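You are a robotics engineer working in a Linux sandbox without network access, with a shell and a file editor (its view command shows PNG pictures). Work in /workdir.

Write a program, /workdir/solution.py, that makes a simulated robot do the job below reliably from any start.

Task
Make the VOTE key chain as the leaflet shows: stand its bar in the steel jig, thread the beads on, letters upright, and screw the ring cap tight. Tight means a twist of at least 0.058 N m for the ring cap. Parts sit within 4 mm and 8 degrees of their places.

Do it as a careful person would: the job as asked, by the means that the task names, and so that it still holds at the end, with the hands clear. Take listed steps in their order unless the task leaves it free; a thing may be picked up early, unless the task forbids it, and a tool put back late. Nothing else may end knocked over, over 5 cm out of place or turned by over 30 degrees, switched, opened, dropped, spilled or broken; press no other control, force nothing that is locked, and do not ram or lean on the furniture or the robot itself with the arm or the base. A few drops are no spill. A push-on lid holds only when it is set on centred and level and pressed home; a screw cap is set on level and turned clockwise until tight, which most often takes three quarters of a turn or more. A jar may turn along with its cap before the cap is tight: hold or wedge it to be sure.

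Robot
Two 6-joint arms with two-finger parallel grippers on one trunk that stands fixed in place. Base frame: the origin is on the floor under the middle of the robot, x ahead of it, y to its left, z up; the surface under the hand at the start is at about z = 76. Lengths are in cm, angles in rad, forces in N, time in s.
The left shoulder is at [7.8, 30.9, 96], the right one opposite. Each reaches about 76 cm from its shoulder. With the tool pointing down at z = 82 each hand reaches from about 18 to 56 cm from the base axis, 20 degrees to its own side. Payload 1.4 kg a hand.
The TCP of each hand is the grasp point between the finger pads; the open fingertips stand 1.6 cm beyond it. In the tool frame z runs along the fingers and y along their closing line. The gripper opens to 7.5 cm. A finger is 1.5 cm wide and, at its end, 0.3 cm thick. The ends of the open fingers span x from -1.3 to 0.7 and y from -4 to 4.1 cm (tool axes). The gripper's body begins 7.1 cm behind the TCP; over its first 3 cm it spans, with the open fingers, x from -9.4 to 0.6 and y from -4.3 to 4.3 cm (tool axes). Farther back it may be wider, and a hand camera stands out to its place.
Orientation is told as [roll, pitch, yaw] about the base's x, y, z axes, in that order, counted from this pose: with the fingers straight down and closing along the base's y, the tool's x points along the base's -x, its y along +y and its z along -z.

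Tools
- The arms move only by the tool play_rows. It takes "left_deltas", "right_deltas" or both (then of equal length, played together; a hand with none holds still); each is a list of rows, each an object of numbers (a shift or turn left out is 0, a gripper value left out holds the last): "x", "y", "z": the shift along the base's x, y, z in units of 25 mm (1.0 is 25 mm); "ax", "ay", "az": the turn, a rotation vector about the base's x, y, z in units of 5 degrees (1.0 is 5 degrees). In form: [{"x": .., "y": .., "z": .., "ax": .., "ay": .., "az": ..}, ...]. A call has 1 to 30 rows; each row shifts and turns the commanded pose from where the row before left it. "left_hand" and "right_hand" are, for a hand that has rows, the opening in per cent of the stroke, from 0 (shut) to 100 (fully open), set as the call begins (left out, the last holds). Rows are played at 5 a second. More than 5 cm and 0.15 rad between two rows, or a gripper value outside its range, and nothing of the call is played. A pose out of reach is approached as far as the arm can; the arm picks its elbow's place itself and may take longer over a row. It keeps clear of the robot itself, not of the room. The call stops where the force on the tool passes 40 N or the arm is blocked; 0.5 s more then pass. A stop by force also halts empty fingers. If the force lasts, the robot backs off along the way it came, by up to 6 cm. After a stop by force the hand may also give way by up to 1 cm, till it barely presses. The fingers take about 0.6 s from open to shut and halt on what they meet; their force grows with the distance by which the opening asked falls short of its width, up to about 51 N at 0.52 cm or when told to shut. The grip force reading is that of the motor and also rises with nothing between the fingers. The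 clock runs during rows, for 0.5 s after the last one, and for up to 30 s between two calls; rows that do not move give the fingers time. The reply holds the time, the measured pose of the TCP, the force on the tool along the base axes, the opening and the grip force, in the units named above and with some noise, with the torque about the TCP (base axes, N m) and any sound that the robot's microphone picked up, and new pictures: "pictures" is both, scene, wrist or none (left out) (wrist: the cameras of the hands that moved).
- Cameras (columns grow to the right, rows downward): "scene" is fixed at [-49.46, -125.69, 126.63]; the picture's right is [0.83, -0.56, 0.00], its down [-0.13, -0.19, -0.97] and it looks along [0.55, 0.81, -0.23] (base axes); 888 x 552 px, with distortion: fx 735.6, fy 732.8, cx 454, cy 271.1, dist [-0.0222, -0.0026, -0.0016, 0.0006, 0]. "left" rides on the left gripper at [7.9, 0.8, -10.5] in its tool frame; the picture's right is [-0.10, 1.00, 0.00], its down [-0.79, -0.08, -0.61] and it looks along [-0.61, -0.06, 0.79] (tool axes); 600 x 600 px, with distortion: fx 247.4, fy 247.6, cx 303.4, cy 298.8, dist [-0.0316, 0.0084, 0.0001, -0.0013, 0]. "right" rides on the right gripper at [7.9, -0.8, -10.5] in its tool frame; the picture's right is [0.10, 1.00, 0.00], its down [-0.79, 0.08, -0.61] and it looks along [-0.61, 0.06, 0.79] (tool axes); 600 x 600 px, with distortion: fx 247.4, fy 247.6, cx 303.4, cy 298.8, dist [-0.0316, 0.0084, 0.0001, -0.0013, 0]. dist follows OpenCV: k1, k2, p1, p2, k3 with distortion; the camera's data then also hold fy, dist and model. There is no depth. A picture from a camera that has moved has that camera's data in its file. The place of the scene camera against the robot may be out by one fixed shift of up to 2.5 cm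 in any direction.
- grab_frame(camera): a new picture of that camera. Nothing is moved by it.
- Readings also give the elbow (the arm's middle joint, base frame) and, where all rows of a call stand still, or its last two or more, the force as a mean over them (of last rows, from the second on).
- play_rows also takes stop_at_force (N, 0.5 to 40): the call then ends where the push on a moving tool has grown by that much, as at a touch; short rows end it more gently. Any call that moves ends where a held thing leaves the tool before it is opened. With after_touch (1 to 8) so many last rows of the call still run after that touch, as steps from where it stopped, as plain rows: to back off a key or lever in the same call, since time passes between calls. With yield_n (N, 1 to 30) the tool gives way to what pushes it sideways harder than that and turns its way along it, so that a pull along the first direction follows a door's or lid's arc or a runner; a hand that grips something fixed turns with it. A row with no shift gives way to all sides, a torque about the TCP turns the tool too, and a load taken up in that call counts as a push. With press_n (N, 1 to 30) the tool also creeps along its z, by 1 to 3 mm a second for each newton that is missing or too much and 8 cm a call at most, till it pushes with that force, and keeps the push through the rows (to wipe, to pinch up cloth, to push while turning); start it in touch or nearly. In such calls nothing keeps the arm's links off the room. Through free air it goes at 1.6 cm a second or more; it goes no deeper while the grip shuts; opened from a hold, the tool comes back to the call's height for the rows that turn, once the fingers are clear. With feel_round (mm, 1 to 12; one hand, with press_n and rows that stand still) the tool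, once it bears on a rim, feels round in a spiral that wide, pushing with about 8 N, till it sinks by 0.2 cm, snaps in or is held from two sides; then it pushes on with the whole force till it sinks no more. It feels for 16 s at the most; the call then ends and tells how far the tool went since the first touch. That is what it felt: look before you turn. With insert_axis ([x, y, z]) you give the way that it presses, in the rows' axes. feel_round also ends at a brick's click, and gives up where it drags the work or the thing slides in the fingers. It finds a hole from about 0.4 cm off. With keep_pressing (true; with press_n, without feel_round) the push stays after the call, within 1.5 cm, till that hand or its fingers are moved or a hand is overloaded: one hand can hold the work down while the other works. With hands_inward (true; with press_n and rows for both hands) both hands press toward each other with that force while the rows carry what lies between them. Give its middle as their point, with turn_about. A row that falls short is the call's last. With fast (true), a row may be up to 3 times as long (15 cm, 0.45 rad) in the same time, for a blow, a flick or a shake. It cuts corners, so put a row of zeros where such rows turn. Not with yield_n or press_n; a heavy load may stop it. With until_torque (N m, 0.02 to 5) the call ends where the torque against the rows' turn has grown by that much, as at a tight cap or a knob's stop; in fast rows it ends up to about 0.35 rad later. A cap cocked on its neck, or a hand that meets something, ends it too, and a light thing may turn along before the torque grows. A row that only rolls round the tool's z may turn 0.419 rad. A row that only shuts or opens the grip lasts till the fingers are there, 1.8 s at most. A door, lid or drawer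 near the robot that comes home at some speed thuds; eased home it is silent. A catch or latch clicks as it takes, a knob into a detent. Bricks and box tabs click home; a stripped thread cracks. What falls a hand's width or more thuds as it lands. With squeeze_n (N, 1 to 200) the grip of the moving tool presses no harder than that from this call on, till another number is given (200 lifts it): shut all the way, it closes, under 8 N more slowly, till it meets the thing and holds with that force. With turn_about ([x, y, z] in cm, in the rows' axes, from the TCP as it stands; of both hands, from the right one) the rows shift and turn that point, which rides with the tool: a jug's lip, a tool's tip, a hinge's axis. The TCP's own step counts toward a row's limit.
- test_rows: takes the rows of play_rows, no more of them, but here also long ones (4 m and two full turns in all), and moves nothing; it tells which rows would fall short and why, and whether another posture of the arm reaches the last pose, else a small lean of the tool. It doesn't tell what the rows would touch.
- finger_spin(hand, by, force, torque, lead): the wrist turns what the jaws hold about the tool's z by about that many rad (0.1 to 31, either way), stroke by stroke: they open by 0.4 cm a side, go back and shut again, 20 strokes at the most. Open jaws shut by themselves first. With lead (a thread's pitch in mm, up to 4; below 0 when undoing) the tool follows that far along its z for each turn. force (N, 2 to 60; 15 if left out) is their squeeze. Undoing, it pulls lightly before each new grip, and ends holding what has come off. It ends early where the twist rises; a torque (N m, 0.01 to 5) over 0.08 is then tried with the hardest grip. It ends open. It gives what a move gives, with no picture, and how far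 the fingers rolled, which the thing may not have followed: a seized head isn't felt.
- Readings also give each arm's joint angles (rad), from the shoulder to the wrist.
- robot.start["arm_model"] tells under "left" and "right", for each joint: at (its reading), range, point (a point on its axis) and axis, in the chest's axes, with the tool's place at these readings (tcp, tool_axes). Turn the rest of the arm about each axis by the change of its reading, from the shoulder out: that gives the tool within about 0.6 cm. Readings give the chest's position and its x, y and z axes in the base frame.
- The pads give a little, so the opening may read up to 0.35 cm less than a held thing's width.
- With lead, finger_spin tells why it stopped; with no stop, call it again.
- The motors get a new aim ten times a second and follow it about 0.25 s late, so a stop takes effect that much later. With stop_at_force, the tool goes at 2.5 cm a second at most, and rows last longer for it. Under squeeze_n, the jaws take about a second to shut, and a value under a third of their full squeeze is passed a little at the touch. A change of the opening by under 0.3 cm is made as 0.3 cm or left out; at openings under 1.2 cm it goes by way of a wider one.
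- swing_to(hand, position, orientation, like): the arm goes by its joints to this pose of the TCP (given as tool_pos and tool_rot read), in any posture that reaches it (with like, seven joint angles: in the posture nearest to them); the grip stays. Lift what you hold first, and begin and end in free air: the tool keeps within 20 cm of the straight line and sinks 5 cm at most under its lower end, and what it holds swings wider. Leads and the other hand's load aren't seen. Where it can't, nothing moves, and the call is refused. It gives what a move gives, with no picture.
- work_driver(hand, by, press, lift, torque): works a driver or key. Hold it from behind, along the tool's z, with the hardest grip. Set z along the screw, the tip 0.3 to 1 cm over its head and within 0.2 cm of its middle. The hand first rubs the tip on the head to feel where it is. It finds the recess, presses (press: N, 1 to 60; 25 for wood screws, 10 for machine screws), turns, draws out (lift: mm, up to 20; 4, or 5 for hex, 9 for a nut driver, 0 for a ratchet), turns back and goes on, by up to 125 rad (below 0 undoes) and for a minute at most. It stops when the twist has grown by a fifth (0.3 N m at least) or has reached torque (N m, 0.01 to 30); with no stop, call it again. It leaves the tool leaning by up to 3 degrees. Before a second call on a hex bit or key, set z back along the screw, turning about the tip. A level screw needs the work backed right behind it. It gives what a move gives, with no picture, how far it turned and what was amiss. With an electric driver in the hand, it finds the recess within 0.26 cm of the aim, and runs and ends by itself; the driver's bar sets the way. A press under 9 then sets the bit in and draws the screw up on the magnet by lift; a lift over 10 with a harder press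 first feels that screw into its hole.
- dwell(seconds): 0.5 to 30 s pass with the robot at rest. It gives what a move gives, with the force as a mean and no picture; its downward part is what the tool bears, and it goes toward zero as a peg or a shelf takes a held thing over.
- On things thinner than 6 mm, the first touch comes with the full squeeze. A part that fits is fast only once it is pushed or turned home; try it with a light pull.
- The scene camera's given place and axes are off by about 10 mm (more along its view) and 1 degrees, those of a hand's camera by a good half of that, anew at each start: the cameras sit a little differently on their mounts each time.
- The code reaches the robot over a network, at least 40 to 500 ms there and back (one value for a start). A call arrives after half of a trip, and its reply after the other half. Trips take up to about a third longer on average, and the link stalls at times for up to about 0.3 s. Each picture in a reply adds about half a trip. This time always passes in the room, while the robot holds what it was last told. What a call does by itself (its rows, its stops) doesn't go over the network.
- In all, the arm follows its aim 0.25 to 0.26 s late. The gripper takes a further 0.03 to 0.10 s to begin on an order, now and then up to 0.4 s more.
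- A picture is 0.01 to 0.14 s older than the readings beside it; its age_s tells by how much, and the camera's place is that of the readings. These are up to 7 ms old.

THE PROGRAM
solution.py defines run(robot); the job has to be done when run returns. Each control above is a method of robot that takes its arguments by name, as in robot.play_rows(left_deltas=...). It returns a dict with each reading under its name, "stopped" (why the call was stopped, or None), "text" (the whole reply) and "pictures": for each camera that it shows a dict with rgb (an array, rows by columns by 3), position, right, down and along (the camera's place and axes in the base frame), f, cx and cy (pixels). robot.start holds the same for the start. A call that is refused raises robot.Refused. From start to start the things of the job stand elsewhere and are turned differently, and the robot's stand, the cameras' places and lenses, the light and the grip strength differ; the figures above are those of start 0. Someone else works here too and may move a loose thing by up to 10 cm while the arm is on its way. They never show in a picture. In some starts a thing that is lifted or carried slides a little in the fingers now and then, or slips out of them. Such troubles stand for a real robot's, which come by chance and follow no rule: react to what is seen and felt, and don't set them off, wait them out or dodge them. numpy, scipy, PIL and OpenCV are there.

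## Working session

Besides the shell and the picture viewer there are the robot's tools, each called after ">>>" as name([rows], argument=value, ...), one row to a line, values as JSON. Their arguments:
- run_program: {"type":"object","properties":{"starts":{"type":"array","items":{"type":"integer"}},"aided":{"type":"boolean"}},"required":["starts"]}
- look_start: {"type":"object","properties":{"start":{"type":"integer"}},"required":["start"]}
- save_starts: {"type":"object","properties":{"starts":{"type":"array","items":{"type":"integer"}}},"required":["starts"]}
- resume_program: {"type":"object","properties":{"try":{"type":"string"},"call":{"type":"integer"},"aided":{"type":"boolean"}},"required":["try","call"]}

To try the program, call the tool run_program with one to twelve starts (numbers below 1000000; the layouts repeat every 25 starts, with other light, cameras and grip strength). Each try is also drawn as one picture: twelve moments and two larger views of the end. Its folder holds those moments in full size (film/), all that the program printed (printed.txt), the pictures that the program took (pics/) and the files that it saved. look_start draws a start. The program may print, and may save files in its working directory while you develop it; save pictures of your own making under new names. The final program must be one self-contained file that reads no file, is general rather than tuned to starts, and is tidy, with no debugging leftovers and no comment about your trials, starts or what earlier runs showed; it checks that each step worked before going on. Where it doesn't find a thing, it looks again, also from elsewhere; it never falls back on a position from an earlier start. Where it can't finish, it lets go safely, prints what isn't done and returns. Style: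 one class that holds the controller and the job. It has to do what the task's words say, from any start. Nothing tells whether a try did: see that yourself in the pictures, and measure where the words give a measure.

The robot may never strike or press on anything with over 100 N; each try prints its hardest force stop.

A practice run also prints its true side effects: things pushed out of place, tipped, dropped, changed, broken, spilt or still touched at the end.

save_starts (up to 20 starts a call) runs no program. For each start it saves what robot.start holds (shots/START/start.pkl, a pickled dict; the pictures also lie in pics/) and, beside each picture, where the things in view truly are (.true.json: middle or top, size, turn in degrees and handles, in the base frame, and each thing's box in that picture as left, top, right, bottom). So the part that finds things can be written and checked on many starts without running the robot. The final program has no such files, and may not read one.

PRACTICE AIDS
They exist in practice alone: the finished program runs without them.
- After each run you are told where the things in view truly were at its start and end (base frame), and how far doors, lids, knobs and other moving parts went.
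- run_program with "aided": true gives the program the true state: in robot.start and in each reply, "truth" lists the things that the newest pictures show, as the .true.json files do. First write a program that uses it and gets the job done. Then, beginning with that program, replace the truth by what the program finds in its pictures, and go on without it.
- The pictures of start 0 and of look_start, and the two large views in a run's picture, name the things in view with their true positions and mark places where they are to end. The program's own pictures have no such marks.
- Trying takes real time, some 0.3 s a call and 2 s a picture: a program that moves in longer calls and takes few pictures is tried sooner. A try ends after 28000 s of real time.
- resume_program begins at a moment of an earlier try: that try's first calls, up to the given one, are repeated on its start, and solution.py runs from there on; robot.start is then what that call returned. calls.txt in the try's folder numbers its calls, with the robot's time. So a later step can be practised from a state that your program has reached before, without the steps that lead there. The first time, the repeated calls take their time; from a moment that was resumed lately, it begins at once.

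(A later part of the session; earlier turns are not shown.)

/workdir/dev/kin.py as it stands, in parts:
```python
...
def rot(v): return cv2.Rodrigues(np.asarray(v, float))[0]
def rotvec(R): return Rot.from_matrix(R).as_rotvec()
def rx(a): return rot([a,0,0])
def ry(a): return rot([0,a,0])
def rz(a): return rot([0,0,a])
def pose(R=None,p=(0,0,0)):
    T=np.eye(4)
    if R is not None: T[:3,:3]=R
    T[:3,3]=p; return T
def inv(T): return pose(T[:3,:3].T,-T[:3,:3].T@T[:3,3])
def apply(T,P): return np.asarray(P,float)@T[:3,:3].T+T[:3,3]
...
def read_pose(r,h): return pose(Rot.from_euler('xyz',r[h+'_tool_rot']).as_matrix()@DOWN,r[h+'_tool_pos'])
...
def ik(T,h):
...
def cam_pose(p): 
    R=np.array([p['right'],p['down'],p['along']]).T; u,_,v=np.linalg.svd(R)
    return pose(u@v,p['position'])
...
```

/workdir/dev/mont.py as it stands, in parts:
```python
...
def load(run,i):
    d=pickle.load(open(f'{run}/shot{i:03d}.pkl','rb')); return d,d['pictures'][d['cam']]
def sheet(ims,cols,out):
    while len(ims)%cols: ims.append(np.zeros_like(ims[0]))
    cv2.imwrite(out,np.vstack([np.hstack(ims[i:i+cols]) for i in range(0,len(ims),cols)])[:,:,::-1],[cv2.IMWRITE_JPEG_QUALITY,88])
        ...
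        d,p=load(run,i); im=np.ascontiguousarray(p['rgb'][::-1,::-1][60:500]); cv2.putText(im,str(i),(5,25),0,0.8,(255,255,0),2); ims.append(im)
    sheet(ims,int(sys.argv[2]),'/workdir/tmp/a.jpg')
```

>>> run_program(starts=[4,22], aided=true)

```text
start 4: the program ran to its end; ended at 223 s after 159 calls; force stops 0; side effects: none; picture: runs/005_start4/film.png
truly, at the start (base frame, cm): beading jig middle [47.5, -15.0, 77.1], turned -90.0 degrees; key chain bar middle [48.6, -3.8, 83.2], turned -90.0 degrees; round bead middle [39.9, 0.5, 76.7], turned -114.0 degrees; gold e bead middle [39.0, 14.6, 76.8], turned 29.0 degrees; red t bead middle [43.4, 15.8, 77.6], turned -85.0 degrees; silver o bead middle [50.1, 13.1, 77.6], turned 104.0 degrees; blue v bead middle [52.2, 19.2, 76.8], turned 136.0 degrees; round bead middle [44.5, -7.7, 76.7], turned 150.0 degrees; ring cap middle [49.9, 0.7, 77.3], turned 12.0 degrees; bead board middle [46.0, 6.0, 77.0], turned -90.0 degrees; key chain leaflet middle [61.0, -5.0, 90.5], turned -90.0 degrees
truly, at the end (base frame, cm): beading jig middle [47.5, -15.0, 77.1], turned -90.0 degrees; key chain bar middle [48.6, -3.8, 83.2], turned -90.0 degrees; round bead middle [39.9, 0.5, 76.7], turned -114.0 degrees; gold e bead middle [39.0, 14.6, 76.8], turned 29.0 degrees; red t bead middle [43.4, 15.8, 77.6], turned -85.0 degrees; silver o bead middle [50.1, 13.1, 77.6], turned 104.0 degrees; blue v bead middle [52.2, 19.2, 76.8], turned 136.0 degrees; round bead middle [44.5, -7.7, 76.7], turned 150.0 degrees; ring cap middle [49.9, 0.7, 77.3], turned 12.0 degrees; stir stick middle [48.4, 58.2, 76.1], turned -94.0 degrees; stir stick middle [51.6, 59.0, 76.1], turned -89.0 degrees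; stir stick middle [54.8, 58.2, 76.1], turned -92.0 degrees; stir stick middle [58.0, 59.0, 76.1], turned -87.0 degrees; silver key clip middle [45.5, -76.1, 76.2], turned -90.0 degrees
truly, parts that move: kitchen scale tare button slides from 0 (shut) to 2 (open) mm: -0 at the start, -0 to -0 on the way, -0 at the end; charm mould left edge turns from 0 (shut) to 80 (open) degrees: 0 at the start, 0 to 0 on the way, 0 at the end; charm mould right edge turns from 0 (shut) to 80 (open) degrees: -0 at the start, -0 to -0 on the way, -0 at the end; letter mould left edge turns from 0 (shut) to 80 (open) degrees: 0 at the start, 0 to 0 on the way, 0 at the end
 err [-0.23  0.15 -0.18] [-0.2  0.5 -0.2] F [2.1, -1.7, -1.9] [-0.02, 0.07, -0.03] w 7.5 None
left 170.1 err [ 0.05 -0.02  0.46] [-0.1 -0.3  0.6] F [-2.6, 3.7, 0.5] [-0.04, -0.01, 0.05] w 7.5 None
left 173.1 err [0.05 0.05 0.38] [ 0.2 -0.1  0.6] F [-2.6, -0.9, -0.1] [0.03, -0.06, 0.05] w 7.5 None
left 176.2 err [-0.08  0.06  0.24] [-0.3  0.1 -0.6] F [-1.9, 3.6, -1.1] [-0.02, -0.03, -0.06] w 7.5 None
left 180.1 err [-0.12  0.15  0.17] [ 0.1 -0.4  0.4] F [-3.3, 3.1, -0.6] [0.01, -0.01, 0.03] w 7.5 None
left 183.5 err [0.07 0.09 0.22] [-0.4 -0.1 -0.8] F [-4.0, 0.8, 0.0] [-0.04, -0.01, -0.05] w 7.5 None
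left 186.5 err [0.   0.2  0.22] [0.2 0.1 0.4] F [2.1, -1.7, 1.0] [-0.01, 0.02, 0.01] w 7.5 None
left 189.2 err [ 0.05 -0.09  0.22] [ 0.2 -0.3  0.6] F [1.6, -0.2, 0.1] [0.03, 0.0, 0.07] w 7.5 None
left 192.8 err [-0.   -0.06  0.09] [ 0.   0.1 -0.2] F [-2.3, 3.8, 0.1] [-0.04, -0.02, -0.07] w 7.5 None
left 197.0 err [0.17 0.28 0.18] [ 0.1 -0.2  0.4] F [-3.4, 2.4, 1.4] [-0.03, 0.0, 0.04] w 7.5 None
left 199.5 err [-0.04  0.12  0.3 ] [-0.5 -0.2  0.2] F [-5.1, 3.0, 0.9] [-0.08, -0.01, -0.03] w 7.5 None
left 201.7 err [ 0.01  0.17 -0.  ] [ 0.5  0.1 -0.2] F [4.1, -3.8, -0.5] [0.1, 0.01, -0.01] w 7.5 None
left 204.4 err [-0.07  0.11  0.11] [ 0.2  0.3 -0.3] F [-0.4, 0.2, -1.4] [-0.02, -0.04, -0.02] w 7.5 None
left 205.6 err [0.09 0.11 0.17] [ 0.2  0.5 -0.3] F [4.1, -0.4, 1.4] [0.03, 0.01, -0.05] w 7.5 None
left 207.3 err [0.   0.15 0.22] [ 0.2  0.5 -0.3] F [3.4, -1.8, 0.3] [0.01, -0.02, -0.06] w 7.5 None
left 208.4 err [-0.15  0.23  0.15] [0.2 0.3 0.4] F [-2.7, 1.2, 0.0] [-0.01, 0.0, 0.01] w 7.5 None
left 210.2 err [0.05 0.22 0.26] [0.3 0.3 0.6] F [4.0, -1.7, 0.5] [0.03, -0.04, 0.06] w 7.5 None
left 211.3 err [-0.12  0.19  0.22] [ 0.2  0.3 -0.2] F [-2.6, 2.3, -1.4] [0.0, -0.01, -0.11] w 7.5 None
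left 212.9 err [ 0.03 -0.11  0.34] [-0.  -0.  -0.3] F [-2.9, 1.7, -1.4] [-0.02, -0.06, -0.05] w 7.5 None
left 214.0 err [0.14 0.   0.19] [0.2 0.3 0.5] F [3.4, -2.7, 0.1] [0.05, 0.04, 0.05] w 7.5 None
left 215.7 err [0.21 0.02 0.07] [0.2 0.2 0.5] F [0.5, -0.8, -2.6] [-0.03, -0.07, 0.02] w 7.5 None
left 216.8 err [0.14 0.13 0.27] [0.1 0.1 0.6] F [-1.7, -0.2, 1.5] [0.03, 0.06, 0.07] w 7.5 None
left 218.5 err [0.   0.17 0.27] [0.2 0.2 0.5] F [0.5, -0.9, 1.6] [0.07, 0.06, 0.03] w 7.5 None
left 219.6 err [ 0.02  0.04 -0.1 ] [0.2 0.1 0.4] F [-0.2, 0.0, -2.4] [-0.01, -0.06, 0.03] w 7.5 None
left 223.3 err [0.03 0.09 0.19] [0.4 0.2 0.5] F [-1.9, -2.5, -3.2] [0.06, -0.05, 0.04] w 7.5 None

start 22: the program ran to its end; ended at 175 s after 159 calls; force stops 0; side effects: none; picture: runs/005_start22/film.png
truly, at the start (base frame, cm): beading jig middle [50.0, -24.3, 77.1], turned 140.0 degrees; key chain bar middle [53.6, -8.8, 83.2], turned -90.0 degrees; round bead middle [57.1, -4.7, 76.8], turned -52.0 degrees; gold e bead middle [52.3, 8.0, 77.6], turned 35.0 degrees; red t bead middle [48.4, 10.8, 77.6], turned -85.0 degrees; silver o bead middle [58.0, 8.4, 76.8], turned 75.0 degrees; blue v bead middle [44.6, -1.9, 76.8], turned -11.0 degrees; round bead middle [49.4, 14.7, 76.7], turned -132.0 degrees; ring cap middle [52.4, -3.7, 77.3], turned -153.0 degrees; stir stick middle [53.4, 53.2, 76.1], turned -94.0 degrees; stir stick middle [56.6, 54.0, 76.1], turned -89.0 degrees; bead board middle [51.0, 1.0, 77.0], turned -90.0 degrees; stir stick middle [59.8, 53.2, 76.1], turned -92.0 degrees; key chain leaflet middle [66.0, -10.0, 90.5], turned -90.0 degrees; stir stick middle [63.0, 54.0, 76.1], turned -87.0 degrees
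truly, at the end (base frame, cm): beading jig middle [50.0, -24.3, 77.1], turned 140.0 degrees; key chain bar middle [53.6, -8.8, 83.2], turned -90.0 degrees; round bead middle [57.1, -4.7, 76.8], turned -52.0 degrees; gold e bead middle [52.3, 8.0, 77.6], turned 35.0 degrees; red t bead middle [48.4, 10.8, 77.6], turned -85.0 degrees; silver o bead middle [58.0, 8.4, 76.8], turned 75.0 degrees; blue v bead middle [44.6, -1.9, 76.8], turned -11.0 degrees; round bead middle [49.4, 14.7, 76.7], turned -132.0 degrees; ring cap middle [52.4, -3.7, 77.3], turned -153.0 degrees; stir stick middle [53.4, 53.2, 76.1], turned -94.0 degrees; stir stick middle [56.6, 54.0, 76.1], turned -89.0 degrees; stir stick middle [59.8, 53.2, 76.1], turned -92.0 degrees; stir stick middle [63.0, 54.0, 76.1], turned -87.0 degrees
truly, parts that move: letter mould left edge turns from 0 (shut) to 80 (open) degrees: 0 at the start, 0 to 0 on the way, 0 at the end; kitchen scale tare button slides from 0 (shut) to 2 (open) mm: -0 at the start, -0 to -0 on the way, -0 at the end; letter mould right edge turns from 0 (shut) to 80 (open) degrees: 0 at the start, 0 to 0 on the way, 0 at the end; charm mould right edge turns from 0 (shut) to 80 (open) degrees: -0 at the start, -0 to -0 on the way, -0 at the end
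.2, 0.0] [0.06, -0.04, 0.05] w 7.5 None
left 137.6 err [-0.31 -0.19  0.36] [-0.1 -0.4 -0.5] F [-4.4, 0.9, 0.1] [-0.02, -0.02, -0.04] w 7.5 None
left 139.3 err [-0.37 -0.18  0.01] [ 0.   0.4 -0.3] F [1.6, 0.3, -0.1] [-0.01, 0.05, -0.07] w 7.5 None
left 140.7 err [-0.23 -0.15  0.16] [-0.1 -0.2  0.6] F [3.8, -2.5, -0.7] [0.0, -0.05, -0.01] w 7.5 None
left 142.5 err [-0.29 -0.13  0.27] [-0.3 -0.2 -0.5] F [-3.1, 3.4, -0.6] [-0.01, -0.06, -0.03] w 7.5 None
left 144.5 err [-0.18  0.07  0.38] [ 0.1 -0.3 -0.4] F [-0.5, 0.6, 1.0] [0.03, -0.02, -0.06] w 7.5 None
left 148.0 err [-0.21 -0.07 -0.06] [ 0.4 -0.1  0.3] F [5.6, -6.7, -0.4] [0.07, 0.01, 0.01] w 7.5 None
left 150.4 err [-0.29 -0.16  0.09] [ 0.6 -0.2 -0.1] F [3.5, -1.1, -1.3] [0.08, 0.03, -0.03] w 7.5 None
left 152.2 err [-0.38 -0.2   0.48] [-0.2 -0.2  0.2] F [-4.8, 3.8, -1.4] [-0.02, -0.05, 0.0] w 7.5 None
left 154.1 err [-0.32 -0.25 -0.06] [ 0.2 -0.  -0.5] F [3.7, -2.9, -0.9] [0.02, 0.08, -0.07] w 7.5 None
left 156.0 err [-0.14 -0.23  0.13] [-0.1 -0.1 -0.6] F [-5.3, 1.8, -0.4] [-0.04, -0.05, -0.04] w 7.5 None
left 157.7 err [-0.25 -0.05  0.27] [-0.  -0.2  0.3] F [-5.9, 4.1, -0.6] [0.04, -0.06, 0.05] w 7.5 None
left 159.7 err [-0.32 -0.14 -0.02] [ 0.3  0.5 -0.3] F [1.6, -1.1, 0.3] [0.03, 0.0, -0.03] w 7.5 None
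left 160.6 err [-0.39 -0.11  0.09] [ 0.4  0.6 -0.2] F [3.8, -2.5, 0.5] [0.0, 0.05, -0.09] w 7.5 None
left 161.7 err [-0.42 -0.07  0.05] [ 0.4  0.6 -0.3] F [4.5, -2.9, 0.6] [0.02, 0.0, -0.02] w 7.5 None
left 162.8 err [-0.27 -0.15  0.3 ] [-0.  -0.1  0.2] F [0.1, -1.5, -0.3] [0.03, 0.01, 0.05] w 7.5 None
left 164.0 err [-0.32 -0.17  0.03] [0.2 0.2 0.3] F [4.4, -1.8, 1.1] [0.02, 0.06, 0.07] w 7.5 None
left 164.8 err [-0.2  -0.19  0.27] [-0.2 -0.2 -0.5] F [-3.4, 2.5, -0.9] [-0.05, -0.05, -0.02] w 7.5 None
left 166.0 err [-0.17 -0.12  0.32] [-0.2 -0.3 -0.5] F [-4.1, 3.0, -0.9] [-0.04, -0.01, -0.04] w 7.5 None
left 166.9 err [-0.34 -0.09  0.  ] [0.2 0.3 0.2] F [4.4, -3.1, 0.4] [0.03, 0.03, 0.04] w 7.5 None
left 168.0 err [-0.21 -0.11  0.  ] [ 0.  -0.1  0.2] F [0.1, 0.3, -2.0] [-0.06, -0.06, 0.02] w 7.5 None
left 168.9 err [-0.41 -0.08  0.34] [ 0.1 -0.   0.1] F [0.5, -0.2, 1.9] [0.02, 0.04, 0.01] w 7.5 None
left 170.1 err [-0.41 -0.12  0.3 ] [ 0.1 -0.   0.1] F [0.6, -0.3, 1.3] [0.05, 0.07, 0.01] w 7.5 None
left 171.1 err [-0.2  -0.12 -0.06] [ 0.1 -0.   0.2] F [-0.6, -0.3, -3.1] [-0.02, -0.09, 0.07] w 7.5 None
left 174.7 err [-0.41 -0.09  0.02] [0.2 0.  0.1] F [-1.6, -2.2, -2.3] [-0.01, -0.06, 0.01] w 7.5 None
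```

```bash
cd /workdir; ls runs; ls -l --time-style=full-iso runs/*_start4/shot00[01].pkl runs/*_start22/shot00[01].pkl runs/*_start4/shot071.pkl runs/*_start22/shot071.pkl
```

```text
003_start0
004_start3
005_start22
005_start4
-rw-r--r-- 1 agent agent 1086825 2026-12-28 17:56:52.381895325 +0000 runs/005_start22/shot000.pkl
-rw-r--r-- 1 agent agent 1086763 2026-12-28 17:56:55.156310639 +0000 runs/005_start22/shot001.pkl
-rw-r--r-- 1 agent agent 1087032 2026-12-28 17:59:55.860400209 +0000 runs/005_start22/shot071.pkl
-rw-r--r-- 1 agent agent 1086564 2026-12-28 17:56:54.543189771 +0000 runs/005_start4/shot000.pkl
-rw-r--r-- 1 agent agent 1086752 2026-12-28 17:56:56.914044906 +0000 runs/005_start4/shot001.pkl
-rw-r--r-- 1 agent agent 1086416 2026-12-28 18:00:33.690974717 +0000 runs/005_start4/shot071.pkl
```

```bash
cd /workdir; cat > dev/ba.py <<'E'
import sys,pickle,glob,time; sys.path.insert(0,'/workdir/dev')
from kin import *; from mont import load
def rays(p,uv):
    K=np.array([[p['f'],0,p['cx']],[0,p['fy'],p['cy']],[0,0,1]])
    n=cv2.undistortPoints(np.asarray(uv,float).reshape(-1,1,2),K,np.array(p['dist'],float))[:,0]
    n=np.c_[n,np.ones(len(n))]; return n/np.linalg.norm(n,axis=1)[:,None]
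sift=cv2.SIFT_create(1500,contrastThreshold=0.015,enable_precise_upscale=True)
def feats(p):
    g=cv2.cvtColor(p['rgb'],cv2.COLOR_RGB2GRAY); m=np.full(g.shape,255,np.uint8)
    cv2.fillPoly(m,[np.array([[215,245],[250,245],[250,385],[355,385],[355,245],[390,245],[530,400],[430,600],[180,600],[80,400]])],0)
    k,d=sift.detectAndCompute(g,m); d=np.sqrt(d/d.sum(1,keepdims=True))
    return rays(p,[a.pt for a in k]),d
def match(Fa,Fb):
    S=Fa[1]@Fb[1].T; j=S.argmax(1); i=np.arange(len(j)); s1=S[i,j]; back=S.argmax(0); S[i,j]=0; s2=S.max(1)
    g=(back[j]==i)&((1-s1)<0.6*(1-s2)); return i[g],j[g]
def sampson(Ta,Tb,a,b):
    A=a@Ta[:3,:3].T; B=b@Tb[:3,:3].T; t=Tb[:3,3]-Ta[:3,3]
    n=np.cross(A,B); ta=np.cross(t,A); bt=np.cross(B,t); s=np.sqrt((ta**2).sum(1)+(bt**2).sum(1)+1e-4)[:,None]
    r=(n@t)[:,None]/s
    # normalisation is kept in the derivative so the baseline does not collapse
    dn=(np.cross(A,ta)+np.cross(bt,B))/s
    Jt=(n-r*dn)/s
    return r[:,0]*247,np.hstack([np.cross(A,bt)/s,-Jt,np.cross(B,ta)/s,Jt])*247
def solve(T0,pairs,sr=0.05,sp=1.0):
    T=[t.copy() for t in T0]; n=len(T)
    for it,c in enumerate([20,12,8,5,3,2,1.5,1,1,.7,.7,.5,.5,.5,.5,.5]):
        H=np.zeros((6*n,6*n)); g=np.zeros(6*n); al=[]
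        for i,j,a,b in pairs:
            r,J=sampson(T[i],T[j],a,b); w=1/(1+(r/c)**2)**2/c**2; al.append(r)
            ix=np.r_[6*i:6*i+6,6*j:6*j+6]; H[np.ix_(ix,ix)]+=J.T@(J*w[:,None]); g[ix]+=J.T@(w*r)
        W=np.tile([sr**-2]*3+[sp**-2]*3,n)
        e=np.concatenate([np.r_[rotvec(T[i][:3,:3]@T0[i][:3,:3].T),T[i][:3,3]-T0[i][:3,3]] for i in range(n)])
        x=-np.linalg.solve(H+np.diag(W),g+W*e).reshape(n,6)
        for i in range(n): T[i]=pose(rot(x[i,:3])@T[i][:3,:3],T[i][:3,3]+x[i,3:])
    al=abs(np.concatenate(al)); print('matches',len(al),'inl',(al<1).mean(),'med',np.median(al[al<1.5]))
    return T,H
if __name__=='__main__':
    run=sys.argv[1]; n=len(glob.glob(run+'/shot*.pkl')); D=[load(run,i) for i in range(n)]; D=[d for d in D if d[0]['cam']!='scene']; n=len(D)
    t=time.time(); F=[feats(p) for d,p in D]; print(time.time()-t,np.mean([len(f[0]) for f in F]))
    T0=[cam_pose(p) for d,p in D]; pairs=[]
    for i in range(n):
        for j in range(i):
            if np.linalg.norm(T0[i][:3,3]-T0[j][:3,3])<1.5: continue
            a,b=match(F[i],F[j])
            if len(a)>=12: pairs.append((i,j,F[i][0][a],F[j][0][b]))
    print(time.time()-t,len(pairs))
    T,H=solve(T0,pairs); print(time.time()-t)
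    pickle.dump((T,T0,[d['last'] for d,p in D],[d['cam'] for d,p in D],H),open(run+'/ba.pkl','wb'))
E
export OMP_NUM_THREADS=1; python3 dev/ba.py runs/005_start4 & python3 dev/ba.py runs/005_start22; wait
python3 - <<'E'
import sys,pickle; sys.path.insert(0,'/workdir/dev')
from kin import *
T,T0,L,C,H=pickle.load(open('/workdir/runs/005_start4/ba.pkl','rb'))
for i in list(range(0,30,3))+list(range(30,36))+list(range(36,66,4))+list(range(66,72)):
    M=read_pose(L[i],C[i]); E=inv(M)@T[i]@inv(T0[i])@M
    print(i,C[i][0],np.round(ik(M,C[i]),1),'tool',np.round(E[:3,3],2),np.round(np.degrees(rotvec(E[:3,:3])),1))
E
```

```text
7.014368295669556 1006.2638888888889
13.078831672668457 2367
matches 98975 inl 0.6120939631220005 med 0.138080416182385
18.453553199768066
7.186041355133057 1059.4305555555557
13.988436698913574 2452
matches 130497 inl 0.6606818547552817 med 0.11791135798428687
19.61887788772583
0 r [ 0.9  0.9  0.7  1.3  0.2 -0.8] tool [ 0.82 -0.17  0.16] [0.9 2.4 0.6]
3 r [ 0.3  0.2  1.9  0.7  0.7 -1. ] tool [ 0.34 -0.08  0.43] [0.2 1.6 1.1]
6 r [ 0.3  0.4  1.4  1.2 -0.   0.1] tool [0.11 0.07 0.09] [1.7 0.6 0.2]
9 r [ 0.8  0.8  0.8  1.3  0.1 -0.6] tool [ 0.63 -0.36  0.08] [1.5 2.  0.5]
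12 r [ 0.3 -0.2  2.3  0.5  0.6 -0.6] tool [ 0.54 -0.28  0.4 ] [0.8 1.4 1.1]
15 r [ 0.6  0.3  1.9  0.8  0.1 -0.6] tool [ 0.26 -0.47  0.05] [1.4 1.5 0.3]
18 r [ 0.7  0.5  1.8  0.5  0.4 -0.7] tool [ 0.69 -0.4   0.15] [0.9 2.1 0.7]
21 r [ 0.6  0.1  2.3 -0.   0.1 -0.2] tool [ 0.41 -0.42  0.37] [1.4 1.3 0.3]
24 r [ 0.7  0.6  1.5  0.5  0.2 -0.4] tool [ 0.5  -0.35  0.15] [1.4 1.7 0.3]
27 r [ 0.9  0.8  1.3  0.7 -0.2  0.6] tool [ 0.09 -0.67  0.27] [2.4 0.  0. ]
30 r [ 0.7  0.3  1.8  0.5 -0.2  0.3] tool [ 0.32 -0.47  0.32] [1.9 0.7 0. ]
31 r [ 0.7  0.3  1.8  0.5 -0.2  0.3] tool [ 0.32 -0.32  0.27] [ 1.8  0.5 -0.1]
32 r [ 0.7  0.3  1.8  0.5 -0.2  0.3] tool [ 0.33 -0.39  0.32] [ 1.9  0.6 -0.1]
33 r [ 0.7  0.3  1.8  0.5 -0.2  0.3] tool [ 0.26 -0.44  0.28] [1.9 0.6 0. ]
34 r [ 0.7  0.3  1.8  0.5 -0.2  0.3] tool [ 0.28 -0.41  0.29] [ 1.8  0.6 -0. ]
35 r [ 0.7  0.3  1.8  0.5 -0.2  0.3] tool [ 0.31 -0.46  0.34] [2.  0.7 0. ]
36 l [-0.6  0.3  1.5  0.9 -0.1  0.2] tool [ 0.18  0.01 -0.1 ] [-1.   0.6  0.1]
40 l [-0.4  0.5  1.4  1.2  0.1 -0.5] tool [-0.06  0.33 -0.16] [-0.8  0.1 -0.3]
44 l [-0.3 -0.3  2.2  0.8  0.3 -0.6] tool [ 0.03  0.1  -0.14] [-0.7  0.1  0.2]
48 l [-0.9 -0.1  2.2  0.7  0.7 -1. ] tool [-0.3   0.36  0.12] [-1.3 -0.   0.8]
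52 l [-0.7  0.4  1.8  0.9 -0.   0.2] tool [ 0.09  0.09 -0.06] [-0.9  0.5 -0.1]
56 l [-0.1 -0.   2.3  0.5 -0.3  0.8] tool [-0.12 -0.34 -0.16] [-0.7  0.1 -0.1]
60 l [-0.7  0.4  1.9  0.5  0.  -0. ] tool [ 0.04  0.35 -0.1 ] [-1.2  0.6  0. ]
64 l [-0.7  0.6  1.6  0.8 -0.1  0.8] tool [ 0.18 -0.19 -0.1 ] [-0.5  0.6 -0.1]
66 l [-0.4  0.1  2.1  0.4  0.  -0. ] tool [ 0.03  0.17 -0.16] [-0.9  0.5  0.2]
67 l [-0.4  0.1  2.1  0.4  0.  -0. ] tool [ 0.04 -0.   -0.2 ] [-0.9  0.4  0.4]
68 l [-0.4  0.1  2.1  0.4  0.  -0. ] tool [ 0.05  0.14 -0.18] [-0.9  0.4  0.3]
69 l [-0.4  0.1  2.1  0.4  0.  -0. ] tool [ 0.04  0.02 -0.17] [-0.9  0.4  0.4]
70 l [-0.4  0.1  2.1  0.4  0.  -0. ] tool [ 0.    0.02 -0.21] [-0.9  0.3  0.4]
71 l [-0.4  0.1  2.1  0.4  0.  -0. ] tool [ 0.06  0.16 -0.17] [-1.   0.4  0.3]
```

```bash
cd /workdir; cat > dev/errfit.py <<'E'
import sys,pickle; sys.path.insert(0,'/workdir/dev')
from kin import *
def joints(q,h):
    base=np.array([6,30 if h=='left' else -30,96.0]); Z=rz(q[0]); Y=Z[:,1]
    dr=lambda a:Z@np.array([np.sin(a),0,np.cos(a)])
    p2=base+2*Z[:,0]; p3=p2+26.4*dr(q[1]); p4=p3+25.225*dr(q[1]+q[2]-.2402); phi=q[1]+q[2]+q[3]; W=p4+7.4*dr(phi)
    A=Z@ry(phi-np.pi); B=A@rx(q[4])
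    return np.array([base,p2,p3,p4,W,W]),np.array([[0,0,1],Y,Y,Y,A[:,0],-B[:,2]])
for run in sys.argv[1:]:
    T,T0,L,C,H=pickle.load(open(run+'/ba.pkl','rb')); n=len(T)
    for mode in ('off','off+sag','off+sag+lash','all+link'):
        A=[];y=[]; prev={}
        for i in range(n):
            h=C[i]; M=read_pose(L[i],h); q=ik(M,h); P,ax=joints(q,h); c=M[:3,3]
            tw=lambda a,p:np.r_[a*30,np.cross(a,c-p)]
            J=np.array([tw(a,p) for a,p in zip(ax,P)]).T
            mass=[(0.0,P[1]),(1.4,(P[1]+P[2])/2),(1.0,(P[2]+P[3])/2),(.45,(P[3]+P[4])/2),(.4,P[4]),(.7,apply(M,[-4.4,0,-11]))]
            tq=np.array([sum(np.cross(p-P[k],[0,0,-m*.098])@ax[k] for m,p in mass[k:]) for k in range(6)])
            k=i%36
            if k<30: dq=q-prev.get(h,q)
            else: dq=q-ik(pose(p=[[2,0,0],[-2,0,0],[0,2,0],[0,-2,0],[0,0,2],[0,0,-2]][k-30])@M,h)
            prev[h]=q
            cam=np.hstack([np.array([tw(a,T0[i][:3,3]) for a in M[:3,:3].T]).T,np.vstack([np.zeros((3,3)),M[:3,:3]])])
            link=np.hstack([np.array([tw(a,P[0]) for a in np.eye(3)[:2]]).T,np.vstack([np.zeros((3,3)),np.eye(3)])])
            B=np.hstack([J,cam,J*tq*('off'!=mode),J*np.clip(dq/.005,-1,1)*(mode[-1] in 'hk'),link*('link' in mode)])
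            G=np.hstack([np.array([tw(a,np.array([45,0,85])) for a in np.eye(3)]).T,np.vstack([np.zeros((3,3)),np.eye(3)]),np.r_[0,0,0,T0[i][:3,3]-[45,0,85]][:,None]])
            A.append(np.hstack([B*(h=='right'),B*(h=='left'),G]))
            Mt=T[i]@inv(T0[i])@M; y.append(np.r_[rotvec(Mt[:3,:3]@M[:3,:3].T)*30,Mt[:3,3]-c])
        A=np.vstack(A); y=np.concatenate(y)
        sg=np.r_[[.03]*6,[.01]*3,[.5]*3,[.01]*6,[.005]*6,[.01]*2,[.3]*3]; sg=np.r_[sg,sg,[.05]*3,[2]*3,.03]
        x=np.linalg.solve(A.T@A/.05**2+np.diag(sg**-2),A.T@y/.05**2); r=(y-A@x).reshape(-1,6)
        print(mode,'rms rot deg',np.round(np.degrees(r[:,:3].std(0)/30),2),'pos cm',np.round(r[:,3:].std(0),3))
        if mode=='off+sag+lash':
            for o in (0,29):
                print('  off',np.round(np.degrees(x[o:o+6]),2),'cam',np.round(np.degrees(x[o+6:o+9]),2),np.round(x[o+9:o+12],2),'sag',np.round(np.degrees(x[o+12:o+18]),2),'lash',np.round(np.degrees(x[o+18:o+24]),3))
            print('  gauge',np.round(np.degrees(x[58:61]),2),np.round(x[61:],3))
E
python3 dev/errfit.py runs/005_start4 runs/005_start22
```

```text
off rms rot deg [0.08 0.09 0.12] pos cm [0.045 0.062 0.038]
off+sag rms rot deg [0.05 0.05 0.1 ] pos cm [0.042 0.059 0.03 ]
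off+sag+lash rms rot deg [0.04 0.04 0.09] pos cm [0.036 0.05  0.024]
  off [-0.19 -0.18  0.19  1.22 -1.14  1.09] cam [0.54 0.1  0.08] [ 0.3  -0.05  0.14] sag [0.   0.05 0.03 0.39 0.58 0.  ] lash [-0.031 -0.031 -0.009 -0.019 -0.055 -0.034]
  off [-0.25  0.12 -0.17  0.78 -0.42  0.4 ] cam [-0.38  0.01  0.13] [-0.27 -0.21  0.15] sag [0.   0.03 0.04 0.34 0.94 0.  ] lash [-0.076 -0.036 -0.017 -0.007 -0.059 -0.041]
  gauge [ 0.2  -1.2   0.99] [ 0.499  0.695  0.651 -0.006]
all+link rms rot deg [0.04 0.04 0.09] pos cm [0.036 0.049 0.023]
off rms rot deg [0.09 0.12 0.12] pos cm [0.064 0.073 0.046]
off+sag rms rot deg [0.08 0.07 0.1 ] pos cm [0.056 0.068 0.037]
off+sag+lash rms rot deg [0.07 0.06 0.09] pos cm [0.057 0.062 0.032]
  off [-2.37  0.24  0.36  2.11  2.26 -0.15] cam [-0.11 -0.02  0.13] [-0.23 -0.42  0.24] sag [0.   0.05 0.03 0.49 0.87 0.  ] lash [-0.032 -0.025 -0.011 -0.016 -0.027 -0.042]
  off [-0.72  0.27 -0.12 -0.92 -1.85 -1.44] cam [-0.41  0.07 -0.26] [-0.12  0.03  0.37] sag [0.   0.06 0.02 0.42 1.19 0.  ] lash [-0.056 -0.053 -0.04  -0.023 -0.052 -0.031]
  gauge [ 0.27 -2.77  0.26] [ 0.501  1.294  1.333 -0.007]
all+link rms rot deg [0.03 0.03 0.09] pos cm [0.036 0.054 0.028]
```

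```bash
cd /workdir
cat > dev/p1.py <<'E'
"""Assembles the VOTE key chain: bar into the jig, six beads on, ring cap screwed tight.

Lengths are in cm and angles in rad. A pose is a 4 x 4 matrix in the base frame.
"""
import itertools
from types import SimpleNamespace as Record

import cv2
import numpy as np
from scipy import ndimage
from scipy.optimize import least_squares, minimize
from scipy.spatial.transform import Rotation

HANDS = ("right", "left")
OTHER = {"right": "left", "left": "right"}
SIDE = {"right": -1.0, "left": 1.0}
UP = np.array([0.0, 0.0, 1.0])
DOWN = np.diag([-1.0, 1.0, -1.0])
rad = np.radians
norm = np.linalg.norm

# The arms: link lengths, the wrist's centre in the tool frame and the joints' ranges.
UPPER_ARM, FOREARM, FOREARM_BEND, WRIST_LINK, SHOULDER_OUT = 26.4, 25.225, 0.2402, 7.4, 2.0
WRIST = np.array([-4.42, 0.0, -16.63])
JOINT_LOW = np.array([-1.7, -1.536, 0.42, -1.536, -1.536, -2.059])
JOINT_HIGH = np.array([1.7, 2.059, 3.054, 1.536, 1.536, 2.059])
# How far an arm's errors may go: six joint offsets, two wrist sags, the camera's turn and shift.
ARM_ERROR = np.r_[rad([1.5, 0.5, 0.5, 2.0, 2.0, 1.5, 0.2, 0.3]), rad([0.5] * 3), [0.35] * 3]
WRIST_SAG = rad([0.4, 0.8])
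TABLE = 76.0


# ---------------------------------------------------------------- geometry

def rot(vector):
    return cv2.Rodrigues(np.asarray(vector, float))[0]


def rotvec(R):
    return Rotation.from_matrix(R).as_rotvec()


def rx(angle):
    return rot([angle, 0.0, 0.0])


def ry(angle):
    return rot([0.0, angle, 0.0])


def rz(angle):
    return rot([0.0, 0.0, angle])


def pose(R=None, p=(0.0, 0.0, 0.0)):
    T = np.eye(4)
    if R is not None:
        T[:3, :3] = R
    T[:3, 3] = p
    return T


def inv(T):
    return pose(T[:3, :3].T, -T[:3, :3].T @ T[:3, 3])


def apply(T, points):
    return np.asarray(points, float) @ T[:3, :3].T + T[:3, 3]


def unit(v):
    return v / (norm(v, axis=-1, keepdims=True) + 1e-12)


def shifted(T, by):
    return pose(T[:3, :3], T[:3, 3] + by)


def nudged(T, step):
    """T turned about its own origin by step[:3] and shifted by step[3:]."""
    return pose(rot(step[:3]) @ T[:3, :3], T[:3, 3] + step[3:])


def between(A, B):
    """The step that nudges A onto B."""
    return np.r_[rotvec(B[:3, :3] @ A[:3, :3].T), B[:3, 3] - A[:3, 3]]


def aim(yaw, pitch):
    """The tool's axes, leaning by pitch from straight down with its fingers toward yaw."""
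    return rz(yaw) @ ry(-pitch) @ DOWN


def wrap(angle, period=2 * np.pi):
    return (angle + period / 2) % period - period / 2


def heading(v):
    return np.arctan2(v[1], v[0])


def angle_between(a, b):
    return np.arccos(np.clip(unit(a) @ unit(b), -1.0, 1.0))


def turn_onto(a, b):
    """The smallest rotation that takes direction a to direction b."""
    return rot(unit(np.cross(a, b)) * angle_between(a, b))


# ---------------------------------------------------------------- the arms

def shoulder(hand):
    return np.array([6.0, 30.0 * SIDE[hand], 96.0])


def joints_for(T, hand):
    """The joint angles that put the tool at T, or None beyond the arm's length."""
    wrist = apply(T, WRIST) - shoulder(hand)
    swing = heading(wrist)
    M = rz(-swing) @ T[:3, :3] @ DOWN
    slope = np.pi + np.arctan2(M[0, 2], M[2, 2])
    out = np.hypot(wrist[0], wrist[1]) - SHOULDER_OUT - WRIST_LINK * np.sin(slope)
    up = wrist[2] - WRIST_LINK * np.cos(slope)
    cosine = (out ** 2 + up ** 2 - UPPER_ARM ** 2 - FOREARM ** 2) / (2 * UPPER_ARM * FOREARM)
    if abs(cosine) > 1:
        return None
    bend = np.arccos(cosine)
    lift = np.arctan2(out, up) - np.arctan2(FOREARM * np.sin(bend), UPPER_ARM + FOREARM * cosine)
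    elbow = bend + FOREARM_BEND
    return np.array([swing, lift, elbow, slope - lift - elbow,
                     np.arcsin(np.clip(-M[1, 2], -1, 1)), -np.arctan2(M[1, 0], M[1, 1])])


def arm_chain(q, hand):
    """The shoulder, elbow, forearm's end and wrist centre, and the tool's pose, at these joint angles."""
    Z = rz(q[0])
    slopes = np.array([np.pi / 2, q[1], q[1] + q[2] - FOREARM_BEND, q[1] + q[2] + q[3]])
    lengths = np.array([SHOULDER_OUT, UPPER_ARM, FOREARM, WRIST_LINK])
    links = np.c_[lengths * np.sin(slopes), np.zeros(4), lengths * np.cos(slopes)]
    points = shoulder(hand) + np.cumsum(links, axis=0) @ Z.T
    R = Z @ ry(slopes[3] - np.pi) @ rx(q[4]) @ rz(-q[5]) @ DOWN
    return points, pose(R, points[3] - R @ WRIST)


def joint_margin(T, hand):
    """How far the nearest joint is from its end with the tool at T; negative out of reach."""
    q = joints_for(T, hand)
    return -1.0 if q is None else min((q - JOINT_LOW).min(), (JOINT_HIGH - q).min())


def joint_error(q, hand, error):
    """What the joints truly stand beyond their readings: offsets, and the wrist's sag under the hand."""
    points, T = arm_chain(q, hand)
    weight = apply(T, [-4.4, 0.0, -11.0])
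    Z = rz(q[0])
    side_axis = (Z @ ry(q[1] + q[2] + q[3] - np.pi))[:, 0]
    torques = np.array([np.cross(0.07 * weight + 0.06 * points[3] - 0.13 * points[2], -UP) @ Z[:, 1],
                        np.cross(0.07 * (weight - points[3]), -UP) @ side_axis])
    return error[:6] + np.r_[0.0, 0.0, 0.0, torques * (WRIST_SAG + error[6:8]), 0.0]


def reading_pose(reply, hand):
    return pose(Rotation.from_euler("xyz", reply[hand + "_tool_rot"]).as_matrix() @ DOWN, reply[hand + "_tool_pos"])


# ---------------------------------------------------------------- cameras

def camera_pose(picture):
    u, _, v = np.linalg.svd(np.array([picture["right"], picture["down"], picture["along"]], float).T)
    return pose(u @ v, picture["position"])


def lens_of(picture):
    K = np.array([[picture["f"], 0, picture["cx"]], [0, picture.get("fy", picture["f"]), picture["cy"]], [0, 0, 1.0]])
    return K, np.array(picture.get("dist", np.zeros(5)), float)


def to_pixels(view, local):
    """Pixels of points given in the camera's frame; points behind it land far outside the picture."""
    K, (k1, k2, p1, p2, _) = view.lens
    depth = np.maximum(local[..., 2], 1e-3)
    x, y = np.clip(local[..., 0] / depth, -3, 3), np.clip(local[..., 1] / depth, -3, 3)
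    r2 = x * x + y * y
    radial = 1 + r2 * (k1 + k2 * r2)
    u = x * radial + 2 * p1 * x * y + p2 * (r2 + 2 * x * x)
    v = y * radial + 2 * p2 * x * y + p1 * (r2 + 2 * y * y)
    return np.stack([K[0, 0] * u + K[0, 2], K[1, 1] * v + K[1, 2]], axis=-1)


def project(view, points):
    return to_pixels(view, (np.asarray(points, float) - view.T[:3, 3]) @ view.T[:3, :3])


def rays(view, pixels):
    """Unit rays through pixels, in the camera's frame."""
    flat = cv2.undistortPoints(np.asarray(pixels, float).reshape(-1, 1, 2), *view.lens)[:, 0]
    return unit(np.c_[flat, np.ones(len(flat))])


def sample(image, pixels):
    """The image's values at any array of pixels, read between them; 0 outside."""
    flat = pixels.reshape(-1, 2).astype(np.float32)
    count = len(flat)
    flat = np.pad(flat, ((0, -count % 256), (0, 0))).reshape(-1, 256, 2)
    values = cv2.remap(image, flat, None, cv2.INTER_LINEAR)
    return values.reshape((-1,) + image.shape[2:])[:count].reshape(pixels.shape[:-1] + image.shape[2:])


def find_features(view):
    sift = cv2.SIFT_create(1300, contrastThreshold=0.015, enable_precise_upscale=True)
    grey = cv2.cvtColor(view.rgb, cv2.COLOR_RGB2GRAY)
    points, descriptors = sift.detectAndCompute(grey, cv2.erode(np.uint8(view.clear > 0.5), np.ones((19, 19))))
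    if len(points) < 8:
        return None
    return rays(view, [k.pt for k in points]), np.sqrt(descriptors / descriptors.sum(1, keepdims=True))


def match_features(a, b):
    """The rays of the features that two views share, or None where they share too few."""
    if a.features is None or b.features is None or norm(a.T[:3, 3] - b.T[:3, 3]) < 1.5:
        return None
    alike = a.features[1] @ b.features[1].T
    rows, best, back = np.arange(len(alike)), alike.argmax(1), alike.argmax(0)
    first = alike[rows, best]
    alike[rows, best] = 0
    good = (back[best] == rows) & (1 - first < 0.6 * (1 - alike.max(1)))
    return (a.features[0][good], b.features[0][best[good]]) if good.sum() >= 12 else None


def epipolar(Ta, Tb, rays_a, rays_b):
    """By how many pixels paired rays miss each other, and how nudging either camera changes that."""
    a, b, base = rays_a @ Ta[:3, :3].T, rays_b @ Tb[:3, :3].T, Tb[:3, 3] - Ta[:3, 3]
    normal, ta, bt = np.cross(a, b), np.cross(base, a), np.cross(b, base)
    scale = np.sqrt((ta ** 2).sum(1) + (bt ** 2).sum(1) + 1e-4)[:, None]
    miss = (normal @ base)[:, None] / scale
    by_shift = (normal - miss * (np.cross(a, ta) + np.cross(bt, b)) / scale) / scale
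    return 250 * miss[:, 0], 250 * np.hstack([np.cross(a, bt) / scale, -by_shift, np.cross(b, ta) / scale, by_shift])


def robust_normal(miss, slope, spread):
    """Normal equations that discount misses well over spread."""
    weight = 1 / (1 + (miss / spread) ** 2) ** 2 / (2 * spread) ** 2
    return slope.T @ (slope * weight[:, None]), slope.T @ (weight * miss)


def expected_camera(view, error):
    """Where an arm with these errors holds the camera of a view."""
    tool = arm_chain(view.q + joint_error(view.q, view.hand, error), view.hand)[1]
    return tool @ nudged(view.mount, error[8:])


def adjust(views, pairs, errors, spreads):
    """Bundle adjustment: refines the views' poses and both arms' errors, in place."""
    count, size = len(views), len(ARM_ERROR)
    trust = np.r_[[rad(0.1)] * 3, [0.06] * 3] ** -2
    start = {hand: 6 * count + size * k for k, hand in enumerate(HANDS)}
    for spread in spreads:
        H, g = np.zeros((6 * count + 2 * size,) * 2), np.zeros(6 * count + 2 * size)
        for i, j, rays_i, rays_j in pairs:
            block, pull = robust_normal(*epipolar(views[i].T, views[j].T, rays_i, rays_j), spread)
            at = np.r_[6 * i:6 * i + 6, 6 * j:6 * j + 6]
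            H[np.ix_(at, at)] += block
            g[at] += pull
        for i, view in enumerate(views):
            error = errors[view.hand]
            expected = expected_camera(view, error)
            slope = [between(expected, expected_camera(view, error + 1e-4 * e)) / 1e-4 for e in np.eye(size)]
            J = np.hstack([np.eye(6), -np.array(slope).T])
            at = np.r_[6 * i:6 * i + 6, start[view.hand]:start[view.hand] + size]
            H[np.ix_(at, at)] += J.T @ (J * trust[:, None])
            g[at] += J.T @ (trust * between(expected, view.T))
        for hand in HANDS:
            at = np.arange(start[hand], start[hand] + size)
            H[at, at] += ARM_ERROR ** -2
            g[at] += errors[hand] / ARM_ERROR ** 2
        step = -np.linalg.solve(H, g)
        for i, view in enumerate(views):
            view.T = nudged(view.T, step[6 * i:6 * i + 6])
        for hand in HANDS:
            errors[hand] = errors[hand] + step[start[hand]:start[hand] + size]


def locate(view, links):
    """Refines one view's pose, from where the arm holds it, against views that are located already."""
    expected, trust = view.T, np.r_[[rad(0.2)] * 3, [0.1] * 3] ** -2
    for spread in (6, 3, 1.5, 1, 0.6, 0.5, 0.5):
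        H, g = np.diag(trust), trust * between(expected, view.T)
        for known, (rays_new, rays_known) in links:
            miss, slope = epipolar(view.T, known.T, rays_new, rays_known)
            block, pull = robust_normal(miss, slope[:, :6], spread)
            H, g = H + block, g + pull
        view.T = nudged(view.T, -np.linalg.solve(H, g))

E
cat > dev/cal.py <<'E'
import sys,pickle,time,glob; sys.path.insert(0,'/workdir/dev')
from p1 import *; from mont import load,sheet
def mkview(run,i):
    d,p=load(run,i); h=d['cam']; M=reading_pose(d['last'],h)
    st=pickle.load(open('/workdir/shots/0/start.pkl','rb'))
    m=np.ones((600,600),np.float32); cv2.fillPoly(m,[np.array([[220,250],[250,250],[250,385],[355,385],[355,250],[385,250],[525,400],[425,600],[185,600],[85,400]])],0)
    v=Record(hand=h,rgb=p['rgb'],lens=lens_of(p),T=camera_pose(p),q=joints_for(M,h),mount=inv(reading_pose(st,h))@camera_pose(st['pictures'][h]),clear=m,width=d['last'][h+'_width'],truth=d['truth'])
    v.features=find_features(v); return v
def calib(V):
    pairs=[(i,j,*m) for i in range(len(V)) for j in range(i) if (m:=match_features(V[i],V[j]))]
    E={h:np.zeros(14) for h in HANDS}; adjust(V,pairs,E,[20,12,8,5,3,2,1.5,1,.7,.5,.5,.5]); return E
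if __name__=='__main__':
    run=sys.argv[1]; V=[mkview(run,i) for i in range(72)]; T0=[v.T for v in V]
    t=time.time(); E=calib(V); print(time.time()-t)
    for h in HANDS: print(h,np.round(np.degrees(E[h][:11]),2),np.round(E[h][11:],2))
    pickle.dump((V,E),open(run+'/cal.pkl','wb')); Tf=[v.T for v in V]
    for k in range(3):
        idx=list(range(k,30,3))+list(range(36+k,66,3))
        for i in idx: V[i].T=T0[i]
        t=time.time(); E2=calib([V[i] for i in idx]); d=np.array([between(Tf[i],V[i].T) for i in idx])
        print(round(time.time()-t,1),np.round(np.degrees(d[:,:3].mean(0)),2),np.round(d[:,3:].mean(0),2),np.round(d[:,3:].std(0),3))
E
export OMP_NUM_THREADS=1; python3 dev/cal.py runs/005_start4 > tmp/o1 & python3 dev/cal.py runs/005_start22; wait; cat tmp/o1
```

```text
10.494567632675171
right [-2.47  1.11  0.4   2.11  2.28 -0.27 -0.02  0.34 -0.12 -0.06  0.16] [-0.34 -0.4   0.17]
left [-0.67  1.04 -0.06 -0.97 -1.85 -1.59 -0.19  0.26 -0.43  0.14 -0.21] [-0.16  0.06  0.3 ]
1.4 [-0.06 -0.02 -0.02] [ 0.03  0.03 -0.13] [0.044 0.052 0.044]
1.3 [ 0.09 -0.24 -0.05] [-0.04  0.09  0.24] [0.06  0.033 0.021]
1.3 [-0.   -0.06  0.  ] [-0.07 -0.04  0.22] [0.03  0.071 0.027]
9.652785301208496
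right [-0.23  0.5   0.05  1.31 -1.03  1.01 -0.12  0.13  0.51  0.07  0.12] [ 0.25 -0.04  0.07]
left [-0.17  0.43 -0.06  0.86 -0.31  0.33 -0.08  0.31 -0.38  0.    0.12] [-0.31 -0.22  0.09]
1.3 [ 0.04 -0.06 -0.2 ] [ 0.02 -0.06  0.04] [0.048 0.043 0.048]
1.2 [-0.06 -0.19  0.11] [-0.    0.02  0.1 ] [0.026 0.038 0.032]
1.2 [-0.02  0.09 -0.02] [-0.06 -0.04 -0.03] [0.035 0.042 0.02 ]
```

```bash
cd /workdir; cat > dev/zoom.py <<'E'
import sys,pickle; sys.path.insert(0,'/workdir/dev')
from p1 import *; from mont import sheet
def patch(v,c,half,n=240,cubic=True):
    d=unit(c-v.T[:3,3]); r=unit(np.cross(d,UP)); dn=np.cross(d,r); g=np.linspace(-half,half,n)
    P=c+g[None,:,None]*r+g[:,None,None]*dn
    uv=project(v,P).astype(np.float32)
    return cv2.remap(v.rgb,uv,None,cv2.INTER_CUBIC)
def best(V,c,k,hand=None):
    out=[]
    for i,v in enumerate(V):
        uv=project(v,c+np.array([[0,0,0],[1,1,0],[-1,-1,0],[1,-1,0],[-1,1,0]]))
        if sample(v.clear,uv).min()>.9 and hand in(None,v.hand): out.append((norm(c-v.T[:3,3]),i))
    return [i for _,i in sorted(out)[:k]]
def things(V):
    T={}
    for v in V:
        for t in v.truth: T[(t['name'],round(t['centre'][0]/3),round(t['centre'][1]/3))]=t
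    return list(T.values())
if __name__=='__main__':
    ims=[]
    for run in ('runs/005_start4','runs/005_start22'):
        V,E=pickle.load(open(run+'/cal.pkl','rb'))
        for t in things(V):
            n=t['name']; c=np.array(t['centre'])
            if 'board' in n or not any(w in n for w in ('bead','cap','bar')): continue
            cs=[(c,1.6)]
            if 'cap' in n: cs=[(c,2.8)]
            if 'jig' in n: cs=[(c+[0,0,1.1],1.6)]
            if 'bar' in n: cs=[(c+[0,0,5.6],1.6),(c-[0,0,4.4],2.4)]
            for c,h in cs:
                for i in best(V,c,6)[::2]:
                    im=patch(V[i],c,h,200); cv2.putText(im,f'{i}{V[i].hand[0]}',(2,14),0,.5,(0,200,0),1); im[99:101,99:101]=(0,255,0); ims.append(im)
    sheet(ims,9,'tmp/a.jpg')
E
python3 dev/zoom.py
```

```text
(no output)
```

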